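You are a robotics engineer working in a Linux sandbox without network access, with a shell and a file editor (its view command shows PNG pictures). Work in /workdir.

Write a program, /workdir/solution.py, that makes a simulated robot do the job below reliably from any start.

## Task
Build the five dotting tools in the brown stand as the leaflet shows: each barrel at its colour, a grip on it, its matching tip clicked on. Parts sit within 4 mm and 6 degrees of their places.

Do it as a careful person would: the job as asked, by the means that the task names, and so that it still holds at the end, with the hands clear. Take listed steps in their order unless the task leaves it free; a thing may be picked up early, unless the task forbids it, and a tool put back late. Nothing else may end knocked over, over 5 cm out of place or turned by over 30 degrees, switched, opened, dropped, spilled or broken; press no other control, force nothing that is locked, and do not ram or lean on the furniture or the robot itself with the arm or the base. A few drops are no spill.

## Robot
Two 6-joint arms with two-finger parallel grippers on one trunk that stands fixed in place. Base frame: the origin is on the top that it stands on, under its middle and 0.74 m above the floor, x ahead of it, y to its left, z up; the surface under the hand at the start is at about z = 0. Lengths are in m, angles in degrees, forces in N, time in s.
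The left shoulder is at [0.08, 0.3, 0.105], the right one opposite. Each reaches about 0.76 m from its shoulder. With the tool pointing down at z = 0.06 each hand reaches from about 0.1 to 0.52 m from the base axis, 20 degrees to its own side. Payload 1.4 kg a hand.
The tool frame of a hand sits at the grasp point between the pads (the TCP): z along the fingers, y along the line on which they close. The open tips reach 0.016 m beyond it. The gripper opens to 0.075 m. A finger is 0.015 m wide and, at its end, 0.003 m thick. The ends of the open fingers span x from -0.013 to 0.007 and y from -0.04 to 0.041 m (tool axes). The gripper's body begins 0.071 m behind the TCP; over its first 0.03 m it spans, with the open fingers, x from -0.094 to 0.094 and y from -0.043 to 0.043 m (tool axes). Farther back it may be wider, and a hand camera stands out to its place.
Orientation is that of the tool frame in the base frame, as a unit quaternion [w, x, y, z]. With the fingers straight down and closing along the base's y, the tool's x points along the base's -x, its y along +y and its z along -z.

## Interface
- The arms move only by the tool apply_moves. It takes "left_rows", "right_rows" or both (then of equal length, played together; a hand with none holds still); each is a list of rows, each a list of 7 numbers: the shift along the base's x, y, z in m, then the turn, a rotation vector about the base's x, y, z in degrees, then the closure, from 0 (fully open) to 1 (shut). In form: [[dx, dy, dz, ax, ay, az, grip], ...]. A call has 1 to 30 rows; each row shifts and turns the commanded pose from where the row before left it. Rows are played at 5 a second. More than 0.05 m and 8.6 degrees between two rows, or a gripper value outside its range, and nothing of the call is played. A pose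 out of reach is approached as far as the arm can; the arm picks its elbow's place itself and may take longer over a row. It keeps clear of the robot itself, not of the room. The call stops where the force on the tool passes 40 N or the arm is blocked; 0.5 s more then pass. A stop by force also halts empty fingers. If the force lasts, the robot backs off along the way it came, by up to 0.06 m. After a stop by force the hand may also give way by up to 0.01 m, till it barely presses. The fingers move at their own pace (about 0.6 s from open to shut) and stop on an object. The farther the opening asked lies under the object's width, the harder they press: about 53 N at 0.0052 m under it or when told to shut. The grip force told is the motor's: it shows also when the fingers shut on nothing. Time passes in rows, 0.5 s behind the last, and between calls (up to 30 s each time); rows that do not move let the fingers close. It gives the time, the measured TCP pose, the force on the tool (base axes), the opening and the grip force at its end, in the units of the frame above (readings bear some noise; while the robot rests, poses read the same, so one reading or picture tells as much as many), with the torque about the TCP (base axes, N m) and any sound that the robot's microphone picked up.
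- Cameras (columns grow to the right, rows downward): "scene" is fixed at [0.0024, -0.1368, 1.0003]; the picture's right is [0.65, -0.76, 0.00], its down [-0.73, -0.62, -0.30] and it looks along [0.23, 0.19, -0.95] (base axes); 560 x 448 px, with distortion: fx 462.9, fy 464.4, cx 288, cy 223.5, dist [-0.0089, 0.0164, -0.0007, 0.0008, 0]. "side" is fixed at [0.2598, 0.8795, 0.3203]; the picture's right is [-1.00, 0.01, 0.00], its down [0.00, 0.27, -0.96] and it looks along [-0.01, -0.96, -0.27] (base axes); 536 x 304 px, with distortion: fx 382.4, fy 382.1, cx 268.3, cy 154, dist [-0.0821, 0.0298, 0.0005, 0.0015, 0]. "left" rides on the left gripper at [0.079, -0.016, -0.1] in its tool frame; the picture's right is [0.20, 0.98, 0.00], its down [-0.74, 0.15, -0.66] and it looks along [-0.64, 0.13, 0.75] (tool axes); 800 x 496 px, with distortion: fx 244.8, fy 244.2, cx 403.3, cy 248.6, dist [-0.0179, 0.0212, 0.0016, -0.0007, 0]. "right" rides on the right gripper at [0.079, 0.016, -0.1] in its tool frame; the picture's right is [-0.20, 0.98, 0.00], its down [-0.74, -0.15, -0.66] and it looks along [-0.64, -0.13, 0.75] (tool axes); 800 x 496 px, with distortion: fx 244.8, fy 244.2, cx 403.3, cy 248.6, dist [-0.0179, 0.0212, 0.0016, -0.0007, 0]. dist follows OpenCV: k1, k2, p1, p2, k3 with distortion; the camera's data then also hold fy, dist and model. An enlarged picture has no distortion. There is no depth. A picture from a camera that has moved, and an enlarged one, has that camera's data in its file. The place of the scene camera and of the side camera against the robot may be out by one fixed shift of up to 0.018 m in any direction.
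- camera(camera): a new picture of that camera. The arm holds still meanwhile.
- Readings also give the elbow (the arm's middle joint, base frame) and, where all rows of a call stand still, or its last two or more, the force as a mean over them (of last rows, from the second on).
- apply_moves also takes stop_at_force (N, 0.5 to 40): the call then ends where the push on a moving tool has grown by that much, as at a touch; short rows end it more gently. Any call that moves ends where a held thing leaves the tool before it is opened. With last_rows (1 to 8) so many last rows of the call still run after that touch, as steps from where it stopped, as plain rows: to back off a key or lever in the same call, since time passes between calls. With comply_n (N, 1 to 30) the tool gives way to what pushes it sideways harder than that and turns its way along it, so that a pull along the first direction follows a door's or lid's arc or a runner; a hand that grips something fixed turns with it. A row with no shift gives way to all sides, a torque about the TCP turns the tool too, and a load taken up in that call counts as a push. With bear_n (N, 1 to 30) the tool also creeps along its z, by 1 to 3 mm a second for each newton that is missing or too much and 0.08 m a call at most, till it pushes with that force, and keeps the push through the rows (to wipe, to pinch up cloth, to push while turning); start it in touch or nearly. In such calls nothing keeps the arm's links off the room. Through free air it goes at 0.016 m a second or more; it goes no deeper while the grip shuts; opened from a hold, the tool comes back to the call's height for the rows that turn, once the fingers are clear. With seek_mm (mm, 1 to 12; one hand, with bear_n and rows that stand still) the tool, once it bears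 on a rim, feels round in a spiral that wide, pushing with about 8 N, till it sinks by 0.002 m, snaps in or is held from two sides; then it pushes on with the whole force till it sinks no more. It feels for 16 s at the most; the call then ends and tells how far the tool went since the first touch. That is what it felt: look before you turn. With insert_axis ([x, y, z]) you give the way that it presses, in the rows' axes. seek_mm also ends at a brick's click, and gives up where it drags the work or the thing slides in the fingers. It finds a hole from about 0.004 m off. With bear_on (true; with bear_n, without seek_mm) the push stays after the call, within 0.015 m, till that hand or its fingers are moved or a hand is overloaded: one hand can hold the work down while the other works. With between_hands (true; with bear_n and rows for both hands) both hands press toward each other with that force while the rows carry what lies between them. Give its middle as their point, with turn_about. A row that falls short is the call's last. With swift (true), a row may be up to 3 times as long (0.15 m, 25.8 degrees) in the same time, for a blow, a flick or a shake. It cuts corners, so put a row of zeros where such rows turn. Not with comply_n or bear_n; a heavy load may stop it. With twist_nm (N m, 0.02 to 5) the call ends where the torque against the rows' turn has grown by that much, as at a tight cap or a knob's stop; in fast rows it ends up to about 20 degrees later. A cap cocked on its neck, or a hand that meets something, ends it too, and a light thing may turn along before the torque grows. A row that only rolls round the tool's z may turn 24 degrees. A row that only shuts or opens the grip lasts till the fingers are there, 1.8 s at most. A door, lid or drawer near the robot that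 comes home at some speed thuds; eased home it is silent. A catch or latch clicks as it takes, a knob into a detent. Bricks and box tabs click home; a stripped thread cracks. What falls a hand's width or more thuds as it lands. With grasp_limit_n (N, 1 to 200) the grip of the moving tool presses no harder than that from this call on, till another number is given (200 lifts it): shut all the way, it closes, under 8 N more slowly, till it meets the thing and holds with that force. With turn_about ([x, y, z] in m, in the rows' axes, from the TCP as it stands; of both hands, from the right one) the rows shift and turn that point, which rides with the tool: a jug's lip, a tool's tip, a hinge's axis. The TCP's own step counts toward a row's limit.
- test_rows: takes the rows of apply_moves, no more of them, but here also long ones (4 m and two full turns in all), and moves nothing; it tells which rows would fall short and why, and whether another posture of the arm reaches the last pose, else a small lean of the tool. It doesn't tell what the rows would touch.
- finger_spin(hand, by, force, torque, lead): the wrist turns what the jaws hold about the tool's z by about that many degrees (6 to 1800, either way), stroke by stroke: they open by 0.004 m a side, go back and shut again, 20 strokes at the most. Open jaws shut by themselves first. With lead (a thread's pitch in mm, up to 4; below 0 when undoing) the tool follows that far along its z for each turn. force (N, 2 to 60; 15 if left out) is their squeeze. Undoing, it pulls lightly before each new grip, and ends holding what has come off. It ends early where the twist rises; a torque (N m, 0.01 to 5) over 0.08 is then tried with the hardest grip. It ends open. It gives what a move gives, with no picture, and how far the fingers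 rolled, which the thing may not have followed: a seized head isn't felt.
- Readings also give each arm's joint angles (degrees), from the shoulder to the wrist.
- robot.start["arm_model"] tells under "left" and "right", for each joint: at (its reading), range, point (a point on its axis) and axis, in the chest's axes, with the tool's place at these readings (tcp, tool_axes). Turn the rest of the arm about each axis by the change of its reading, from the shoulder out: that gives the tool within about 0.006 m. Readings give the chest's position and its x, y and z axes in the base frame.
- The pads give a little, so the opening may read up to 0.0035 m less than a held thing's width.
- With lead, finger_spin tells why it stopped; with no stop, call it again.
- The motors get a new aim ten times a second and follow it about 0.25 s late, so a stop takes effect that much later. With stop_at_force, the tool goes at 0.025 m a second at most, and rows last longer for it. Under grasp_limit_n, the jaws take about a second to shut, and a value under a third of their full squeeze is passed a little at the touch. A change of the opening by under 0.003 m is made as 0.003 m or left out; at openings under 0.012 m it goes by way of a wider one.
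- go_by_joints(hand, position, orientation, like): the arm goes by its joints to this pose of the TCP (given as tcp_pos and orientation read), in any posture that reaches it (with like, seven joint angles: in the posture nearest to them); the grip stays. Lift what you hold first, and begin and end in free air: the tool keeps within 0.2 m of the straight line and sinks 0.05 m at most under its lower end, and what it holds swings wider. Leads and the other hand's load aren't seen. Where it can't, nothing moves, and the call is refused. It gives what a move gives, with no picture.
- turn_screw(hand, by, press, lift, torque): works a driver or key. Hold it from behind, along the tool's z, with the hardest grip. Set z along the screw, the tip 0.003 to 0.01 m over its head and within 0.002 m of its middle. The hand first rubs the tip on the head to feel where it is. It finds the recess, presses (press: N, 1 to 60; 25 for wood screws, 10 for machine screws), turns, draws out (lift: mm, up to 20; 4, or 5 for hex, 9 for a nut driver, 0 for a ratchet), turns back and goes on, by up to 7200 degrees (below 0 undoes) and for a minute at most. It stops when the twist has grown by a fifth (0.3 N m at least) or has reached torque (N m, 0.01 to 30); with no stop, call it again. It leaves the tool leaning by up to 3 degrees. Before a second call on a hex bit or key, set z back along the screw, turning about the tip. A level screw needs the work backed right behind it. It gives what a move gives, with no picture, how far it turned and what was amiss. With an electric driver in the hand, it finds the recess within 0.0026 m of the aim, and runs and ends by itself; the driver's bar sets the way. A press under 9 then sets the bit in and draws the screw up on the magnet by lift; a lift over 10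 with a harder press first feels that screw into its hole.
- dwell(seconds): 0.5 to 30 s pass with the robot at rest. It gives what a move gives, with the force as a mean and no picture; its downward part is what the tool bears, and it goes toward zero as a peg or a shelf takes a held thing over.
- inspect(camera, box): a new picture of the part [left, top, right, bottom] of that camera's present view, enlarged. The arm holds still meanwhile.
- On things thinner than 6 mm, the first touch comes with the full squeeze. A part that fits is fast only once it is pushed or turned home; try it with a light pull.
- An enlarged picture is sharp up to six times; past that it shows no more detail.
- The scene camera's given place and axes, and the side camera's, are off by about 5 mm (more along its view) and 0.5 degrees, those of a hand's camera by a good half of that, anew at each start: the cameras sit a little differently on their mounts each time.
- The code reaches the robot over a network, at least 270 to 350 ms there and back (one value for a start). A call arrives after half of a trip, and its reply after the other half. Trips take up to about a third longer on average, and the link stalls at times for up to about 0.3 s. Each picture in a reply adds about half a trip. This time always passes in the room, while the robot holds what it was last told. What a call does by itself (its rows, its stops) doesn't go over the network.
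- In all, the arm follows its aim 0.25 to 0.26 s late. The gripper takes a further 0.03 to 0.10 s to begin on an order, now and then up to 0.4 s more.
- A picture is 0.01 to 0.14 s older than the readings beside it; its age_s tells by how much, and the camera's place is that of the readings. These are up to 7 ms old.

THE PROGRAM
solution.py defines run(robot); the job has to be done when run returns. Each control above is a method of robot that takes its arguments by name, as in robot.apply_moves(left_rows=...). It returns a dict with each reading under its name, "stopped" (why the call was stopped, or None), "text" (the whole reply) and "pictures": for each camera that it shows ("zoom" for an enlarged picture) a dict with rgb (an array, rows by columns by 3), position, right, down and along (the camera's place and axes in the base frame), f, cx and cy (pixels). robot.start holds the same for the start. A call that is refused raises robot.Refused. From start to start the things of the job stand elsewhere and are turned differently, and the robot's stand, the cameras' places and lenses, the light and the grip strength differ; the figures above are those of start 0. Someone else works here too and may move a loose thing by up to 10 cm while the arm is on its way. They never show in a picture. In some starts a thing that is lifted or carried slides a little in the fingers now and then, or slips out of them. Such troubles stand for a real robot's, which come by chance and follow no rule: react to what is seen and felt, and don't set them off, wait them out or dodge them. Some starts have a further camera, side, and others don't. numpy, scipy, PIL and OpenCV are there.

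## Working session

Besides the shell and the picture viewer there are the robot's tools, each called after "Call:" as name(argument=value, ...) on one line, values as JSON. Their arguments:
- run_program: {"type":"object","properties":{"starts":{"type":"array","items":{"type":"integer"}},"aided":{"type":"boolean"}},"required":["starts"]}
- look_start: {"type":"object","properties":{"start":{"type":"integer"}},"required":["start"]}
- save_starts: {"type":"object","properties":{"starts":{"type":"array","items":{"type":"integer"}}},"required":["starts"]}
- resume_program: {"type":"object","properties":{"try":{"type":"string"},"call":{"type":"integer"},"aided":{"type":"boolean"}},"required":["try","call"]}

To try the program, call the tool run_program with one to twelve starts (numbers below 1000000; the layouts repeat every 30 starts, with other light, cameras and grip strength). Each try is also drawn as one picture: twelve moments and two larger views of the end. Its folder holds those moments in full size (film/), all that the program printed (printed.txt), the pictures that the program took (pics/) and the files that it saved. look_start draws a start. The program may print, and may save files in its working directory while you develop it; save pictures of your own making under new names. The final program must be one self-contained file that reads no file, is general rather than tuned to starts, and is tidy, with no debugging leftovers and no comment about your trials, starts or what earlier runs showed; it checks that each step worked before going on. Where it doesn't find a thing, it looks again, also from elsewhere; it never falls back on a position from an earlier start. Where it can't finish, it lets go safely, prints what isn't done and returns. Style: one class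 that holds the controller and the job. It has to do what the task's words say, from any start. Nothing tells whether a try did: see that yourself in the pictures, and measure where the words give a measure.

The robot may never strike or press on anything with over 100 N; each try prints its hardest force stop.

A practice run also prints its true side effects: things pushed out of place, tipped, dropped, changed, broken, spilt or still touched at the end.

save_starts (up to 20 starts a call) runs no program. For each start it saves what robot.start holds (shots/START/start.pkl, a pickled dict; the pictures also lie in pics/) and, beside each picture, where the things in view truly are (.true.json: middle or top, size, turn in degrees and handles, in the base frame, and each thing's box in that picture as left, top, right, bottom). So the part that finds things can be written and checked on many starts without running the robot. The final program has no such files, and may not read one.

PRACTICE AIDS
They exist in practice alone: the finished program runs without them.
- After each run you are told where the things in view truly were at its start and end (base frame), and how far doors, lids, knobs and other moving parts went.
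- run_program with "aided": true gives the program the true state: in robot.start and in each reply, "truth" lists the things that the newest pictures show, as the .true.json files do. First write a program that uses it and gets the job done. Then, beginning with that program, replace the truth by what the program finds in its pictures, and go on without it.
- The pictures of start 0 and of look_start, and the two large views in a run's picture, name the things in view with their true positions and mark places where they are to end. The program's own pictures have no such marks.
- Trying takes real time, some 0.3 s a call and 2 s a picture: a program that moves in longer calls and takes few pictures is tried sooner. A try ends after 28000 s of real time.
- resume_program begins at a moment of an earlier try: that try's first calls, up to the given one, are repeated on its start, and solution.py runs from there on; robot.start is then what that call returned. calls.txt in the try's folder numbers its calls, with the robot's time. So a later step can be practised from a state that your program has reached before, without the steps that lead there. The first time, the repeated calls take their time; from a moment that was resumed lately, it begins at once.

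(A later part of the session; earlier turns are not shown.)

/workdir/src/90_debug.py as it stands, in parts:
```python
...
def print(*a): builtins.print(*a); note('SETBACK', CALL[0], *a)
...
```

Call:
run_program(starts=[38,39,40,41,42,43,44,45,49,52,58,113])

```text
start 38: the program ran to its end; ended at 924 s after 623 calls; force stops 0; side effects: none; picture: runs/029_start38/film.png
truly, at the start (base frame, m): red tool barrel middle [0.269, 0.223, 0.024], turned 90.0 degrees; white ribbed grip middle [0.32, -0.193, 0.024], turned -22.0 degrees; yellow tool barrel middle [0.269, 0.307, 0.024], turned 90.0 degrees; white ribbed grip middle [0.362, -0.29, 0.024], turned -40.0 degrees; green tool barrel middle [0.269, 0.139, 0.024], turned 90.0 degrees; white ribbed grip middle [0.298, -0.305, 0.024], turned -90.0 degrees; blue tool barrel middle [0.269, 0.265, 0.024], turned 90.0 degrees; white ribbed grip middle [0.298, -0.347, 0.024], turned -90.0 degrees; purple tool barrel middle [0.269, 0.181, 0.024], turned 90.0 degrees; white ribbed grip middle [0.278, -0.458, 0.007], turned 180.0 degrees; red ball tip middle [0.163, -0.325, 0.014], turned -130.0 degrees; yellow ball tip middle [0.204, -0.213, 0.014], turned 82.0 degrees; green ball tip middle [0.168, -0.397, 0.014], turned 0.0 degrees; blue ball tip middle [0.219, -0.252, 0.014], turned -7.0 degrees; purple ball tip middle [0.233, -0.305, 0.029], turned -90.0 degrees; tool set leaflet middle [0.562, -0.051, 0.133], turned -90.0 degrees
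truly, at the end (base frame, m): red tool barrel middle [0.264, 0.051, 0.075], turned 40.0 degrees; white ribbed grip middle [0.264, 0.005, 0.108], turned 8.0 degrees; yellow tool barrel middle [0.264, 0.005, 0.075], turned 41.0 degrees; white ribbed grip middle [0.264, -0.041, 0.108], turned 8.0 degrees; green tool barrel middle [0.263, -0.041, 0.075], turned 29.0 degrees; white ribbed grip middle [0.264, 0.051, 0.108], turned -30.0 degrees; blue tool barrel middle [0.263, -0.087, 0.075], turned 30.0 degrees; white ribbed grip middle [0.263, -0.087, 0.108], turned -40.0 degrees; purple tool barrel middle [0.263, -0.133, 0.075], turned 30.0 degrees; white ribbed grip middle [0.263, -0.133, 0.108], turned -97.0 degrees; red ball tip middle [0.264, 0.052, 0.142], turned -65.0 degrees; yellow ball tip middle [0.263, 0.005, 0.142], turned -153.0 degrees; green ball tip middle [0.263, -0.041, 0.142], turned -152.0 degrees; blue ball tip middle [0.263, -0.087, 0.143], turned -120.0 degrees; purple ball tip middle [0.262, -0.132, 0.143], turned -11.0 degrees; brown tool stand middle [0.257, -0.041, 0.029], turned -90.0 degrees

start 39: the program ran to its end; ended at 878 s after 607 calls; force stops 0; side effects: none; picture: runs/029_start39/film.png
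truly, at the start (base frame, m): red tool barrel middle [0.319, 0.373, 0.024], turned 90.0 degrees; white ribbed grip middle [0.408, 0.016, 0.024], turned 91.0 degrees; yellow tool barrel middle [0.319, 0.457, 0.024], turned 90.0 degrees; white ribbed grip middle [0.406, -0.131, 0.024], turned -19.0 degrees; green tool barrel middle [0.319, 0.289, 0.024], turned 90.0 degrees; white ribbed grip middle [0.408, -0.171, 0.024], turned 14.0 degrees; blue tool barrel middle [0.319, 0.415, 0.024], turned 90.0 degrees; white ribbed grip middle [0.348, -0.197, 0.024], turned -90.0 degrees; purple tool barrel middle [0.319, 0.331, 0.024], turned 90.0 degrees; white ribbed grip middle [0.348, -0.239, 0.024], turned -90.0 degrees; red ball tip middle [0.283, -0.197, 0.028], turned -90.0 degrees; yellow ball tip middle [0.255, -0.043, 0.014], turned 153.0 degrees; green ball tip middle [0.265, -0.243, 0.014], turned -87.0 degrees; blue ball tip middle [0.283, -0.113, 0.029], turned -90.0 degrees; purple ball tip middle [0.283, -0.155, 0.029], turned -90.0 degrees; tool work board middle [0.348, 0.109, 0.012], turned -90.0 degrees
truly, at the end (base frame, m): red tool barrel middle [0.313, 0.201, 0.075], turned 100.0 degrees; white ribbed grip middle [0.313, 0.201, 0.108], turned 111.0 degrees; yellow tool barrel middle [0.313, 0.156, 0.075], turned 99.0 degrees; white ribbed grip middle [0.313, 0.156, 0.108], turned 13.0 degrees; green tool barrel middle [0.313, 0.11, 0.075], turned 70.0 degrees; white ribbed grip middle [0.313, 0.063, 0.108], turned 43.0 degrees; blue tool barrel middle [0.313, 0.064, 0.075], turned 50.0 degrees; white ribbed grip middle [0.313, 0.018, 0.108], turned -55.0 degrees; purple tool barrel middle [0.313, 0.018, 0.075], turned 40.0 degrees; white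 ribbed grip middle [0.313, 0.11, 0.108], turned -40.0 degrees; red ball tip middle [0.312, 0.202, 0.142], turned -30.0 degrees; yellow ball tip middle [0.313, 0.156, 0.143], turned -128.0 degrees; green ball tip middle [0.313, 0.11, 0.143], turned -110.0 degrees; blue ball tip middle [0.312, 0.064, 0.143], turned -60.0 degrees; purple ball tip middle [0.313, 0.018, 0.143], turned -60.0 degrees; brown tool stand middle [0.307, 0.109, 0.029], turned -90.0 degrees

start 40: the program ran to its end; ended at 1037 s after 642 calls; force stops 0; side effects: none; picture: runs/029_start40/film.png
truly, at the start (base frame, m): red tool barrel middle [0.269, 0.273, 0.024], turned 90.0 degrees; white ribbed grip middle [0.298, -0.171, 0.024], turned -90.0 degrees; yellow tool barrel middle [0.269, 0.357, 0.024], turned 90.0 degrees; white ribbed grip middle [0.298, -0.213, 0.024], turned -90.0 degrees; green tool barrel middle [0.269, 0.189, 0.024], turned 90.0 degrees; white ribbed grip middle [0.335, -0.248, 0.024], turned -114.0 degrees; blue tool barrel middle [0.269, 0.315, 0.024], turned 90.0 degrees; white ribbed grip middle [0.298, -0.297, 0.024], turned -90.0 degrees; purple tool barrel middle [0.269, 0.231, 0.024], turned 90.0 degrees; white ribbed grip middle [0.336, -0.316, 0.024], turned 115.0 degrees; red ball tip middle [0.233, -0.297, 0.028], turned -90.0 degrees; yellow ball tip middle [0.142, -0.156, 0.009], turned 163.0 degrees; green ball tip middle [0.211, -0.398, 0.009], turned 113.0 degrees; blue ball tip middle [0.198, -0.203, 0.014], turned -130.0 degrees; purple ball tip middle [0.16, -0.245, 0.014], turned 170.0 degrees; tool set leaflet middle [0.563, 0.091, 0.133], turned -90.0 degrees
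truly, at the end (base frame, m): red tool barrel middle [0.265, 0.1, 0.075], turned -12.0 degrees; white ribbed grip middle [0.265, 0.1, 0.108], turned -59.0 degrees; yellow tool barrel middle [0.264, 0.054, 0.075], turned 41.0 degrees; white ribbed grip middle [0.264, -0.085, 0.108], turned -58.0 degrees; green tool barrel middle [0.264, 0.008, 0.075], turned 39.0 degrees; white ribbed grip middle [0.265, 0.054, 0.108], turned -74.0 degrees; blue tool barrel middle [0.264, -0.038, 0.075], turned 29.0 degrees; white ribbed grip middle [0.264, -0.039, 0.108], turned -40.0 degrees; purple tool barrel middle [0.264, -0.085, 0.075], turned 29.0 degrees; white ribbed grip middle [0.264, 0.008, 0.108], turned 166.0 degrees; red ball tip middle [0.264, 0.1, 0.143], turned 9.0 degrees; yellow ball tip middle [0.264, 0.054, 0.142], turned -109.0 degrees; green ball tip middle [0.264, 0.008, 0.143], turned 76.0 degrees; blue ball tip middle [0.264, -0.038, 0.143], turned -143.0 degrees; purple ball tip middle [0.264, -0.085, 0.143], turned -140.0 degrees; tool set leaflet middle [0.563, 0.091, 0.133], turned -90.0 degrees
Setback: the red barrel slipped out of the fingers.

start 41: the program ran to its end; ended at 1007 s after 640 calls; force stops 0; side effects: none; picture: runs/029_start41/film.png
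truly, at the start (base frame, m): red tool barrel middle [0.319, 0.373, 0.024], turned 90.0 degrees; white ribbed grip middle [0.339, -0.04, 0.024], turned 65.0 degrees; yellow tool barrel middle [0.319, 0.457, 0.024], turned 90.0 degrees; white ribbed grip middle [0.369, -0.121, 0.024], turned -177.0 degrees; green tool barrel middle [0.319, 0.289, 0.024], turned 90.0 degrees; white ribbed grip middle [0.348, -0.155, 0.024], turned -90.0 degrees; blue tool barrel middle [0.319, 0.415, 0.024], turned 90.0 degrees; white ribbed grip middle [0.383, -0.205, 0.024], turned 158.0 degrees; purple tool barrel middle [0.319, 0.331, 0.024], turned 90.0 degrees; white ribbed grip middle [0.381, -0.244, 0.024], turned -26.0 degrees; red ball tip middle [0.202, -0.188, 0.013], turned 161.0 degrees; yellow ball tip middle [0.181, -0.039, 0.009], turned 149.0 degrees; green ball tip middle [0.291, -0.255, 0.014], turned 104.0 degrees; blue ball tip middle [0.228, -0.103, 0.014], turned 36.0 degrees; purple ball tip middle [0.283, -0.155, 0.029], turned -90.0 degrees; tool work board middle [0.348, 0.109, 0.012], turned -90.0 degrees
truly, at the end (base frame, m): red tool barrel middle [0.314, 0.201, 0.075], turned 41.0 degrees; white ribbed grip middle [0.315, 0.202, 0.108], turned 83.0 degrees; yellow tool barrel middle [0.314, 0.155, 0.075], turned 98.0 degrees; white ribbed grip middle [0.315, 0.018, 0.108], turned -157.0 degrees; green tool barrel middle [0.314, 0.11, 0.075], turned 40.0 degrees; white ribbed grip middle [0.314, 0.063, 0.108], turned -75.0 degrees; blue tool barrel middle [0.314, 0.063, 0.075], turned 69.0 degrees; white ribbed grip middle [0.314, 0.109, 0.108], turned -160.0 degrees; purple tool barrel middle [0.314, 0.018, 0.075], turned 40.0 degrees; white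 ribbed grip middle [0.314, 0.156, 0.108], turned 25.0 degrees; red ball tip middle [0.314, 0.201, 0.143], turned -162.0 degrees; yellow ball tip middle [0.314, 0.156, 0.142], turned -112.0 degrees; green ball tip middle [0.313, 0.11, 0.143], turned -151.0 degrees; blue ball tip middle [0.313, 0.064, 0.143], turned -151.0 degrees; purple ball tip middle [0.314, 0.018, 0.143], turned -61.0 degrees; brown tool stand middle [0.308, 0.109, 0.029], turned -90.0 degrees

start 42: the program ran to its end; ended at 1011 s after 642 calls; force stops 0; side effects: none; picture: runs/029_start42/film.png
truly, at the start (base frame, m): red tool barrel middle [0.269, 0.323, 0.024], turned 90.0 degrees; white ribbed grip middle [0.273, -0.125, 0.024], turned -15.0 degrees; yellow tool barrel middle [0.269, 0.407, 0.024], turned 90.0 degrees; white ribbed grip middle [0.318, -0.18, 0.024], turned 2.0 degrees; green tool barrel middle [0.269, 0.239, 0.024], turned 90.0 degrees; white ribbed grip middle [0.342, -0.229, 0.024], turned 134.0 degrees; blue tool barrel middle [0.269, 0.365, 0.024], turned 90.0 degrees; white ribbed grip middle [0.298, -0.247, 0.024], turned -90.0 degrees; purple tool barrel middle [0.269, 0.281, 0.024], turned 90.0 degrees; white ribbed grip middle [0.287, -0.319, 0.024], turned 151.0 degrees; red ball tip middle [0.203, -0.249, 0.014], turned 127.0 degrees; yellow ball tip middle [0.179, -0.078, 0.014], turned -76.0 degrees; green ball tip middle [0.221, -0.345, 0.013], turned -65.0 degrees; blue ball tip middle [0.181, -0.154, 0.014], turned 87.0 degrees; purple ball tip middle [0.233, -0.205, 0.029], turned -90.0 degrees; tool work board middle [0.298, 0.059, 0.012], turned -90.0 degrees
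truly, at the end (base frame, m): red tool barrel middle [0.266, 0.15, 0.075], turned 50.0 degrees; white ribbed grip middle [0.265, 0.011, 0.108], turned 5.0 degrees; yellow tool barrel middle [0.266, 0.104, 0.075], turned 50.0 degrees; white ribbed grip middle [0.264, -0.034, 0.108], turned 31.0 degrees; green tool barrel middle [0.266, 0.058, 0.075], turned 41.0 degrees; white ribbed grip middle [0.267, 0.15, 0.108], turned -178.0 degrees; blue tool barrel middle [0.265, 0.011, 0.075], turned 39.0 degrees; white ribbed grip middle [0.266, 0.104, 0.108], turned -30.0 degrees; purple tool barrel middle [0.264, -0.034, 0.075], turned 30.0 degrees; white ribbed grip middle [0.266, 0.058, 0.108], turned -150.0 degrees; red ball tip middle [0.266, 0.15, 0.142], turned -153.0 degrees; yellow ball tip middle [0.266, 0.104, 0.142], turned -99.0 degrees; green ball tip middle [0.265, 0.058, 0.143], turned -128.0 degrees; blue ball tip middle [0.265, 0.011, 0.143], turned -150.0 degrees; purple ball tip middle [0.264, -0.034, 0.143], turned -30.0 degrees; brown tool stand middle [0.259, 0.058, 0.029], turned -91.0 degrees

start 43: the program ran to its end; ended at 940 s after 640 calls; force stops 0; side effects: none; picture: runs/029_start43/film.png
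truly, at the start (base frame, m): red tool barrel middle [0.319, 0.273, 0.024], turned 90.0 degrees; white ribbed grip middle [0.379, -0.179, 0.024], turned -38.0 degrees; yellow tool barrel middle [0.319, 0.357, 0.024], turned 90.0 degrees; white ribbed grip middle [0.348, -0.213, 0.024], turned -90.0 degrees; green tool barrel middle [0.319, 0.189, 0.024], turned 90.0 degrees; white ribbed grip middle [0.323, -0.253, 0.024], turned -172.0 degrees; blue tool barrel middle [0.319, 0.315, 0.024], turned 90.0 degrees; white ribbed grip middle [0.327, -0.325, 0.024], turned 121.0 degrees; purple tool barrel middle [0.319, 0.231, 0.024], turned 90.0 degrees; white ribbed grip middle [0.327, -0.364, 0.024], turned -90.0 degrees; red ball tip middle [0.285, -0.287, 0.014], turned 143.0 degrees; yellow ball tip middle [0.242, -0.188, 0.014], turned -95.0 degrees; green ball tip middle [0.217, -0.377, 0.014], turned -80.0 degrees; blue ball tip middle [0.302, -0.209, 0.014], turned -65.0 degrees; purple ball tip middle [0.212, -0.256, 0.015], turned -124.0 degrees; tool work board middle [0.348, 0.009, 0.012], turned -90.0 degrees
truly, at the end (base frame, m): red tool barrel middle [0.315, 0.102, 0.075], turned 40.0 degrees; white ribbed grip middle [0.314, 0.056, 0.108], turned -5.0 degrees; yellow tool barrel middle [0.314, 0.056, 0.075], turned 30.0 degrees; white ribbed grip middle [0.313, -0.082, 0.108], turned -69.0 degrees; green tool barrel middle [0.314, 0.01, 0.075], turned 41.0 degrees; white ribbed grip middle [0.315, 0.102, 0.108], turned -133.0 degrees; blue tool barrel middle [0.313, -0.036, 0.075], turned 41.0 degrees; white ribbed grip middle [0.314, -0.037, 0.108], turned 175.0 degrees; purple tool barrel middle [0.313, -0.082, 0.075], turned 28.0 degrees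; white ribbed grip middle [0.314, 0.01, 0.108], turned -30.0 degrees; red ball tip middle [0.314, 0.102, 0.142], turned -146.0 degrees; yellow ball tip middle [0.314, 0.057, 0.142], turned -118.0 degrees; green ball tip middle [0.314, 0.011, 0.143], turned -128.0 degrees; blue ball tip middle [0.313, -0.036, 0.143], turned -152.0 degrees; purple ball tip middle [0.313, -0.082, 0.143], turned -119.0 degrees; brown tool stand middle [0.308, 0.01, 0.029], turned -90.0 degrees

start 44: the program ran to its end; ended at 901 s after 617 calls; force stops 0; side effects: none; picture: runs/029_start44/film.png
truly, at the start (base frame, m): red tool barrel middle [0.319, 0.273, 0.024], turned 90.0 degrees; white ribbed grip middle [0.414, -0.176, 0.024], turned -124.0 degrees; yellow tool barrel middle [0.319, 0.357, 0.024], turned 90.0 degrees; white ribbed grip middle [0.348, -0.213, 0.024], turned -90.0 degrees; green tool barrel middle [0.319, 0.189, 0.024], turned 90.0 degrees; white ribbed grip middle [0.419, -0.272, 0.024], turned 170.0 degrees; blue tool barrel middle [0.319, 0.315, 0.024], turned 90.0 degrees; white ribbed grip middle [0.413, -0.306, 0.024], turned 28.0 degrees; purple tool barrel middle [0.319, 0.231, 0.024], turned 90.0 degrees; white ribbed grip middle [0.328, -0.385, 0.024], turned 79.0 degrees; red ball tip middle [0.228, -0.305, 0.014], turned 174.0 degrees; yellow ball tip middle [0.283, -0.171, 0.028], turned -90.0 degrees; blue ball tip middle [0.287, -0.201, 0.014], turned 50.0 degrees; purple ball tip middle [0.253, -0.245, 0.015], turned 23.0 degrees; tool work board middle [0.348, 0.009, 0.012], turned -90.0 degrees; brown tool stand middle [0.308, 0.009, 0.029], turned -90.0 degrees
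truly, at the end (base frame, m): red tool barrel middle [0.315, 0.1, 0.075], turned 49.0 degrees; white ribbed grip middle [0.315, 0.1, 0.108], turned -93.0 degrees; yellow tool barrel middle [0.315, 0.054, 0.075], turned 48.0 degrees; white ribbed grip middle [0.314, 0.054, 0.108], turned -54.0 degrees; green tool barrel middle [0.315, 0.008, 0.075], turned 41.0 degrees; white ribbed grip middle [0.314, -0.084, 0.108], turned -146.0 degrees; blue tool barrel middle [0.315, -0.038, 0.075], turned 39.0 degrees; white ribbed grip middle [0.314, -0.038, 0.108], turned 69.0 degrees; purple tool barrel middle [0.314, -0.084, 0.075], turned 30.0 degrees; white ribbed grip middle [0.315, 0.008, 0.108], turned 149.0 degrees; red ball tip middle [0.315, 0.1, 0.142], turned -110.0 degrees; yellow ball tip middle [0.314, 0.054, 0.142], turned -52.0 degrees; green ball tip middle [0.315, 0.009, 0.143], turned -139.0 degrees; blue ball tip middle [0.315, -0.038, 0.143], turned -155.0 degrees; purple ball tip middle [0.314, -0.084, 0.143], turned -151.0 degrees; brown tool stand middle [0.309, 0.008, 0.029], turned -90.0 degrees

start 45: the program ran to its end; ended at 1043 s after 662 calls; force stops 0; side effects: none; picture: runs/029_start45/film.png
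truly, at the start (base frame, m): red tool barrel middle [0.269, 0.223, 0.024], turned 90.0 degrees; white ribbed grip middle [0.335, -0.178, 0.024], turned 147.0 degrees; yellow tool barrel middle [0.269, 0.307, 0.024], turned 90.0 degrees; white ribbed grip middle [0.367, -0.274, 0.024], turned -130.0 degrees; green tool barrel middle [0.269, 0.139, 0.024], turned 90.0 degrees; white ribbed grip middle [0.324, -0.302, 0.024], turned -69.0 degrees; blue tool barrel middle [0.269, 0.265, 0.024], turned 90.0 degrees; white ribbed grip middle [0.301, -0.38, 0.024], turned -87.0 degrees; purple tool barrel middle [0.269, 0.181, 0.024], turned 90.0 degrees; white ribbed grip middle [0.302, -0.421, 0.024], turned 56.0 degrees; red ball tip middle [0.204, -0.336, 0.014], turned -172.0 degrees; yellow ball tip middle [0.233, -0.221, 0.028], turned -90.0 degrees; green ball tip middle [0.239, -0.449, 0.009], turned -16.0 degrees; blue ball tip middle [0.233, -0.263, 0.029], turned -90.0 degrees; purple ball tip middle [0.233, -0.305, 0.029], turned -90.0 degrees; tool set leaflet middle [0.565, -0.043, 0.133], turned -89.0 degrees
truly, at the end (base frame, m): red tool barrel middle [0.264, 0.051, 0.075], turned 49.0 degrees; white ribbed grip middle [0.264, 0.052, 0.108], turned 177.0 degrees; yellow tool barrel middle [0.264, 0.005, 0.075], turned 41.0 degrees; white ribbed grip middle [0.264, -0.087, 0.108], turned -88.0 degrees; green tool barrel middle [0.264, -0.041, 0.075], turned 30.0 degrees; white ribbed grip middle [0.264, 0.005, 0.108], turned -10.0 degrees; blue tool barrel middle [0.263, -0.087, 0.075], turned 30.0 degrees; white ribbed grip middle [0.263, -0.133, 0.108], turned 36.0 degrees; purple tool barrel middle [0.263, -0.133, 0.075], turned 27.0 degrees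; white ribbed grip middle [0.264, -0.041, 0.108], turned 127.0 degrees; red ball tip middle [0.264, 0.052, 0.142], turned -174.0 degrees; yellow ball tip middle [0.264, 0.005, 0.142], turned -11.0 degrees; green ball tip middle [0.263, -0.041, 0.143], turned 122.0 degrees; blue ball tip middle [0.263, -0.087, 0.143], turned -10.0 degrees; purple ball tip middle [0.263, -0.133, 0.143], turned -11.0 degrees; brown tool stand middle [0.258, -0.041, 0.029], turned -90.0 degrees
Setback: the white grip slipped out of the fingers.
Setback: the green tip slipped out of the fingers.

start 49: the program ran to its end; ended at 1040 s after 667 calls; force stops 0; side effects: none; picture: runs/029_start49/film.png
truly, at the start (base frame, m): red tool barrel middle [0.269, 0.423, 0.024], turned 90.0 degrees; white ribbed grip middle [0.317, 0.021, 0.024], turned 178.0 degrees; yellow tool barrel middle [0.269, 0.507, 0.024], turned 90.0 degrees; white ribbed grip middle [0.298, -0.063, 0.024], turned -90.0 degrees; green tool barrel middle [0.269, 0.339, 0.024], turned 90.0 degrees; white ribbed grip middle [0.298, -0.105, 0.024], turned -90.0 degrees; blue tool barrel middle [0.269, 0.465, 0.024], turned 90.0 degrees; white ribbed grip middle [0.298, -0.147, 0.024], turned -90.0 degrees; purple tool barrel middle [0.269, 0.381, 0.024], turned 90.0 degrees; white ribbed grip middle [0.279, -0.239, 0.024], turned 6.0 degrees; red ball tip middle [0.192, -0.158, 0.014], turned 58.0 degrees; yellow ball tip middle [0.17, 0.012, 0.014], turned 57.0 degrees; green ball tip middle [0.177, -0.207, 0.014], turned -144.0 degrees; blue ball tip middle [0.157, -0.065, 0.014], turned 113.0 degrees; purple ball tip middle [0.233, -0.105, 0.029], turned -90.0 degrees; tool work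 board middle [0.298, 0.159, 0.012], turned -90.0 degrees
truly, at the end (base frame, m): red tool barrel middle [0.264, 0.25, 0.075], turned 100.0 degrees; white ribbed grip middle [0.265, 0.112, 0.108], turned -170.0 degrees; yellow tool barrel middle [0.264, 0.204, 0.075], turned 89.0 degrees; white ribbed grip middle [0.265, 0.067, 0.108], turned -71.0 degrees; green tool barrel middle [0.264, 0.158, 0.075], turned 61.0 degrees; white ribbed grip middle [0.264, 0.204, 0.108], turned -62.0 degrees; blue tool barrel middle [0.265, 0.112, 0.075], turned 50.0 degrees; white ribbed grip middle [0.264, 0.249, 0.108], turned -64.0 degrees; purple tool barrel middle [0.265, 0.066, 0.075], turned 41.0 degrees; white ribbed grip middle [0.264, 0.158, 0.108], turned 57.0 degrees; red ball tip middle [0.264, 0.25, 0.142], turned -112.0 degrees; yellow ball tip middle [0.264, 0.204, 0.142], turned -127.0 degrees; green ball tip middle [0.264, 0.158, 0.143], turned -131.0 degrees; blue ball tip middle [0.264, 0.112, 0.143], turned -152.0 degrees; purple ball tip middle [0.265, 0.067, 0.143], turned -79.0 degrees; brown tool stand middle [0.259, 0.158, 0.029], turned -90.0 degrees
Setback: the yellow barrel slipped out of the fingers.

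start 52: the program ran to its end; ended at 1172 s after 793 calls; force stops 0; side effects: none; picture: runs/029_start52/film.png
truly, at the start (base frame, m): red tool barrel middle [0.319, 0.373, 0.024], turned 90.0 degrees; white ribbed grip middle [0.362, -0.073, 0.024], turned -23.0 degrees; yellow tool barrel middle [0.319, 0.457, 0.024], turned 90.0 degrees; white ribbed grip middle [0.348, -0.113, 0.024], turned -90.0 degrees; green tool barrel middle [0.319, 0.289, 0.024], turned 90.0 degrees; white ribbed grip middle [0.347, -0.142, 0.024], turned 98.0 degrees; blue tool barrel middle [0.319, 0.415, 0.024], turned 90.0 degrees; white ribbed grip middle [0.388, -0.197, 0.024], turned -1.0 degrees; purple tool barrel middle [0.319, 0.331, 0.024], turned 90.0 degrees; white ribbed grip middle [0.348, -0.239, 0.024], turned -90.0 degrees; red ball tip middle [0.289, -0.213, 0.014], turned 77.0 degrees; yellow ball tip middle [0.211, -0.072, 0.014], turned -135.0 degrees; green ball tip middle [0.187, -0.241, 0.005], turned -169.0 degrees; blue ball tip middle [0.283, -0.113, 0.029], turned -90.0 degrees; purple ball tip middle [0.188, -0.184, 0.009], turned -140.0 degrees; tool work board middle [0.348, 0.109, 0.012], turned -90.0 degrees
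truly, at the end (base frame, m): red tool barrel middle [0.313, 0.201, 0.075], turned 41.0 degrees; white ribbed grip middle [0.312, 0.11, 0.108], turned -4.0 degrees; yellow tool barrel middle [0.312, 0.155, 0.075], turned 18.0 degrees; white ribbed grip middle [0.311, 0.063, 0.108], turned -90.0 degrees; green tool barrel middle [0.312, 0.11, 0.075], turned 28.0 degrees; white ribbed grip middle [0.31, 0.017, 0.108], turned 130.0 degrees; blue tool barrel middle [0.311, 0.063, 0.075], turned 48.0 degrees; white ribbed grip middle [0.312, 0.155, 0.108], turned 39.0 degrees; purple tool barrel middle [0.31, 0.017, 0.075], turned -74.0 degrees; white ribbed grip middle [0.313, 0.201, 0.108], turned -32.0 degrees; red ball tip middle [0.313, 0.201, 0.143], turned -171.0 degrees; yellow ball tip middle [0.312, 0.155, 0.143], turned 159.0 degrees; green ball tip middle [0.312, 0.11, 0.143], turned 2.0 degrees; blue ball tip middle [0.31, 0.064, 0.143], turned -82.0 degrees; purple ball tip middle [0.31, 0.017, 0.143], turned -67.0 degrees; brown tool stand middle [0.306, 0.109, 0.029], turned -91.0 degrees
Setback: the barrel does not go onto the purple tool.
Setback: the barrel does not go onto the purple tool.
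Setback: the fingers did not get hold of the green tip.

start 58: the program ran to its end; ended at 935 s after 643 calls; force stops 0; side effects: none; picture: runs/029_start58/film.png
truly, at the start (base frame, m): red tool barrel middle [0.269, 0.223, 0.024], turned 90.0 degrees; white ribbed grip middle [0.296, -0.201, 0.024], turned 32.0 degrees; yellow tool barrel middle [0.269, 0.307, 0.024], turned 90.0 degrees; white ribbed grip middle [0.298, -0.263, 0.024], turned -90.0 degrees; green tool barrel middle [0.269, 0.139, 0.024], turned 90.0 degrees; white ribbed grip middle [0.336, -0.284, 0.024], turned 87.0 degrees; blue tool barrel middle [0.269, 0.265, 0.024], turned 90.0 degrees; white ribbed grip middle [0.298, -0.311, 0.024], turned 117.0 degrees; purple tool barrel middle [0.269, 0.181, 0.024], turned 90.0 degrees; white ribbed grip middle [0.277, -0.39, 0.024], turned -148.0 degrees; red ball tip middle [0.18, -0.364, 0.014], turned -85.0 degrees; yellow ball tip middle [0.176, -0.14, 0.014], turned 87.0 degrees; green ball tip middle [0.157, -0.392, 0.014], turned 17.0 degrees; blue ball tip middle [0.18, -0.248, 0.014], turned -155.0 degrees; purple ball tip middle [0.202, -0.289, 0.015], turned -66.0 degrees; tool work board middle [0.298, -0.041, 0.012], turned -90.0 degrees
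truly, at the end (base frame, m): red tool barrel middle [0.264, 0.052, 0.075], turned 41.0 degrees; white ribbed grip middle [0.264, 0.052, 0.108], turned 72.0 degrees; yellow tool barrel middle [0.264, 0.006, 0.075], turned 39.0 degrees; white ribbed grip middle [0.264, -0.041, 0.108], turned -70.0 degrees; green tool barrel middle [0.264, -0.04, 0.075], turned 30.0 degrees; white ribbed grip middle [0.264, -0.086, 0.108], turned 133.0 degrees; blue tool barrel middle [0.264, -0.086, 0.075], turned 30.0 degrees; white ribbed grip middle [0.263, -0.133, 0.108], turned 153.0 degrees; purple tool barrel middle [0.263, -0.132, 0.075], turned 29.0 degrees; white ribbed grip middle [0.264, 0.006, 0.108], turned -71.0 degrees; red ball tip middle [0.264, 0.052, 0.142], turned -131.0 degrees; yellow ball tip middle [0.264, 0.006, 0.142], turned -151.0 degrees; green ball tip middle [0.264, -0.04, 0.142], turned -141.0 degrees; blue ball tip middle [0.264, -0.086, 0.143], turned -113.0 degrees; purple ball tip middle [0.263, -0.132, 0.143], turned -132.0 degrees; brown tool stand middle [0.258, -0.04, 0.029], turned -90.0 degrees
Setback: the white grip slipped out of the fingers.

start 113: the program ran to its end; ended at 909 s after 623 calls; force stops 0; side effects: none; picture: runs/029_start113/film.png
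truly, at the start (base frame, m): red tool barrel middle [0.269, 0.373, 0.024], turned 90.0 degrees; white ribbed grip middle [0.346, -0.057, 0.024], turned 59.0 degrees; yellow tool barrel middle [0.269, 0.457, 0.024], turned 90.0 degrees; white ribbed grip middle [0.298, -0.113, 0.024], turned -90.0 degrees; green tool barrel middle [0.269, 0.289, 0.024], turned 90.0 degrees; white ribbed grip middle [0.298, -0.155, 0.024], turned -90.0 degrees; blue tool barrel middle [0.269, 0.415, 0.024], turned 90.0 degrees; white ribbed grip middle [0.298, -0.197, 0.024], turned -90.0 degrees; purple tool barrel middle [0.269, 0.331, 0.024], turned 90.0 degrees; white ribbed grip middle [0.291, -0.29, 0.024], turned -16.0 degrees; red ball tip middle [0.154, -0.184, 0.014], turned 138.0 degrees; yellow ball tip middle [0.194, -0.05, 0.014], turned -163.0 degrees; green ball tip middle [0.178, -0.252, 0.014], turned 41.0 degrees; blue ball tip middle [0.233, -0.113, 0.029], turned -90.0 degrees; purple ball tip middle [0.172, -0.13, 0.015], turned 160.0 degrees; tool work board middle [0.298, 0.109, 0.012], turned -90.0 degrees
truly, at the end (base frame, m): red tool barrel middle [0.265, 0.2, 0.075], turned 69.0 degrees; white ribbed grip middle [0.266, 0.2, 0.108], turned 87.0 degrees; yellow tool barrel middle [0.265, 0.154, 0.075], turned 51.0 degrees; white ribbed grip middle [0.266, 0.154, 0.108], turned -66.0 degrees; green tool barrel middle [0.265, 0.108, 0.075], turned 50.0 degrees; white ribbed grip middle [0.266, 0.016, 0.108], turned -62.0 degrees; blue tool barrel middle [0.266, 0.062, 0.075], turned 40.0 degrees; white ribbed grip middle [0.265, 0.108, 0.108], turned -52.0 degrees; purple tool barrel middle [0.266, 0.016, 0.075], turned 41.0 degrees; white ribbed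 grip middle [0.266, 0.062, 0.108], turned 38.0 degrees; red ball tip middle [0.265, 0.2, 0.142], turned -149.0 degrees; yellow ball tip middle [0.265, 0.154, 0.143], turned -126.0 degrees; green ball tip middle [0.265, 0.108, 0.143], turned -114.0 degrees; blue ball tip middle [0.265, 0.062, 0.143], turned -51.0 degrees; purple ball tip middle [0.265, 0.016, 0.143], turned -114.0 degrees; brown tool stand middle [0.26, 0.108, 0.029], turned -90.0 degrees
```

```bash
cd /workdir && ls -la solution.py && wc -l solution.py && md5sum solution.py && ls runs | tail -14 && ls runs/029_start52 && grep -nE "open\(|truth|pickle|imwrite|np\.save|start [0-9]|TODO|debug" solution.py | head; python3 -c "import ast;ast.parse(open('solution.py').read());print('ok')"; cat runs/029_start52/printed.txt | head -60
```

```text
-rw-r--r-- 1 agent agent 104803 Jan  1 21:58 solution.py
1887 solution.py
07f502621b759f4a601d53df3bd4364e  solution.py
028_start83
028_start89
029_start113
029_start38
029_start39
029_start40
029_start41
029_start42
029_start43
029_start44
029_start45
029_start49
029_start52
029_start58
calls.txt
film
film.png
pics
printed.txt
solution.py
ok
Setback: the barrel does not go onto the purple tool.
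Setback: the barrel does not go onto the purple tool.
Setback: the fingers did not get hold of the green tip.
```

View /workdir/runs/029_start52/film.png

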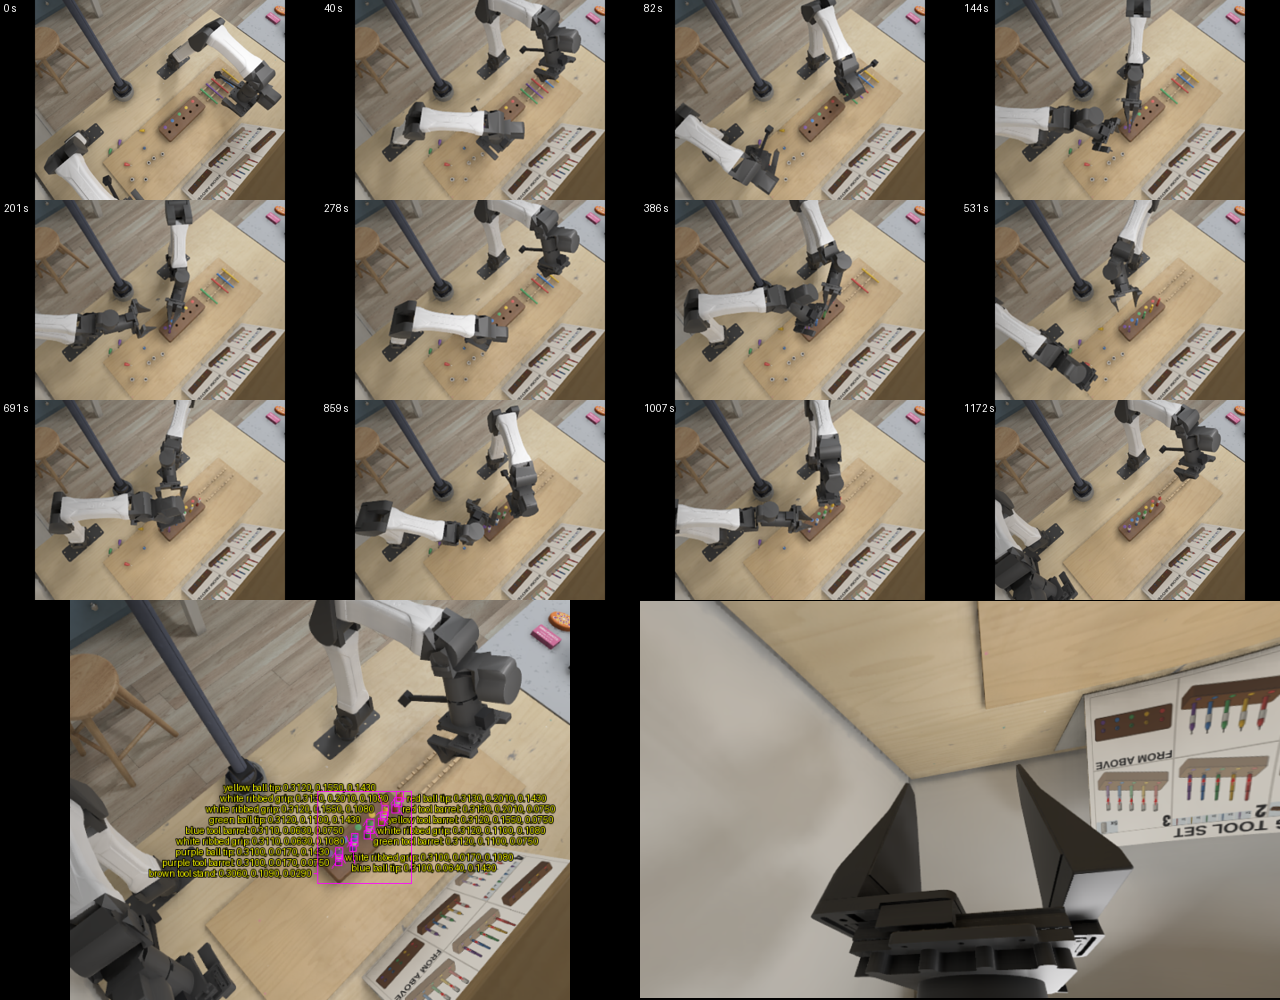

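```bash
cd /workdir && for d in runs/029_*; do cmp -s solution.py $d/solution.py && s=same || s=DIFFERENT; echo "== $d ($s)"; cat $d/printed.txt; done; grep -n "#" solution.py | head -80
```

```text
== runs/029_start113 (same)
== runs/029_start38 (same)
== runs/029_start39 (same)
== runs/029_start40 (same)
Setback: the red barrel slipped out of the fingers.
== runs/029_start41 (same)
== runs/029_start42 (same)
== runs/029_start43 (same)
== runs/029_start44 (same)
== runs/029_start45 (same)
Setback: the white grip slipped out of the fingers.
Setback: the green tip slipped out of the fingers.
== runs/029_start49 (same)
Setback: the yellow barrel slipped out of the fingers.
== runs/029_start52 (same)
Setback: the barrel does not go onto the purple tool.
Setback: the barrel does not go onto the purple tool.
Setback: the fingers did not get hold of the green tip.
== runs/029_start58 (same)
Setback: the white grip slipped out of the fingers.
26:# Colours as log(red / green) and log(blue / green), less those of the wooden board.
32:# Parts as (height, radius) along their axes; bores as (height, radius) of each open end.
41:# How a lying part slopes, and how high its middle then is: a barrel lies on the board or in the rack.
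44:# How far over its hole's floor a part ends, and how far it slides into or onto what takes it.
47:# How far a part may be off its seat's axis to be lowered, and how far it may end over its seat.
50:# Ways to hold a part, in degrees and mm, the best first: the fingers' pitch from the axis, how far their ends pass
51:# it and at what height; the part's width there, the least height of a finger on it, the heights for merely moving
52:# it, the height for pressing it home from above, and the most force for that in N.
65:# How much farther than the part that they lay down the fingers may reach.
69:# The stand's origin is the top of its middle hole; its y runs along the row.
74:# The middles of the far edge and of both ends of the stand's top, their outward directions and half lengths.
85:# The robot: the radius of its middle post by height, an arm's base, and spheres for the links from the wrist back,
86:# each as the joint before it, its shares of the link's length along and across it, and its radius in mm.
95:# A finger in the tool frame: its flat side at FINGER_FLAT, and by z its sloping side and thickness.
106:# What is expected of an arm's errors: its joints' offsets, scales and sag per N m, its base, its camera's mounting.
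113:# Where the parts are laid out, and where to look for one that has strayed, from the stand's first place.
117:# The share of its outline that a picture has to bear out for a part to be taken as there.
486:    # A glossy part mirrors its surroundings at its outline, so its colour may begin only farther in.
520:    # ----- The arms' geometry -----
635:    # ----- Pictures -----
805:        # A bare barrel, with its shadow, has edges much like a grip's.
810:    # ----- Keeping clear -----
916:    # ----- Moving -----
1035:    # ----- The stand and the calibration -----
1150:    # ----- Finding the parts -----
1286:    # ----- Choosing how to hold a part -----
1405:    # ----- Taking a part and laying it down -----
1486:    # ----- Looking at a seat -----
1607:    # ----- Seating a part -----
1737:    # ----- The job -----
```

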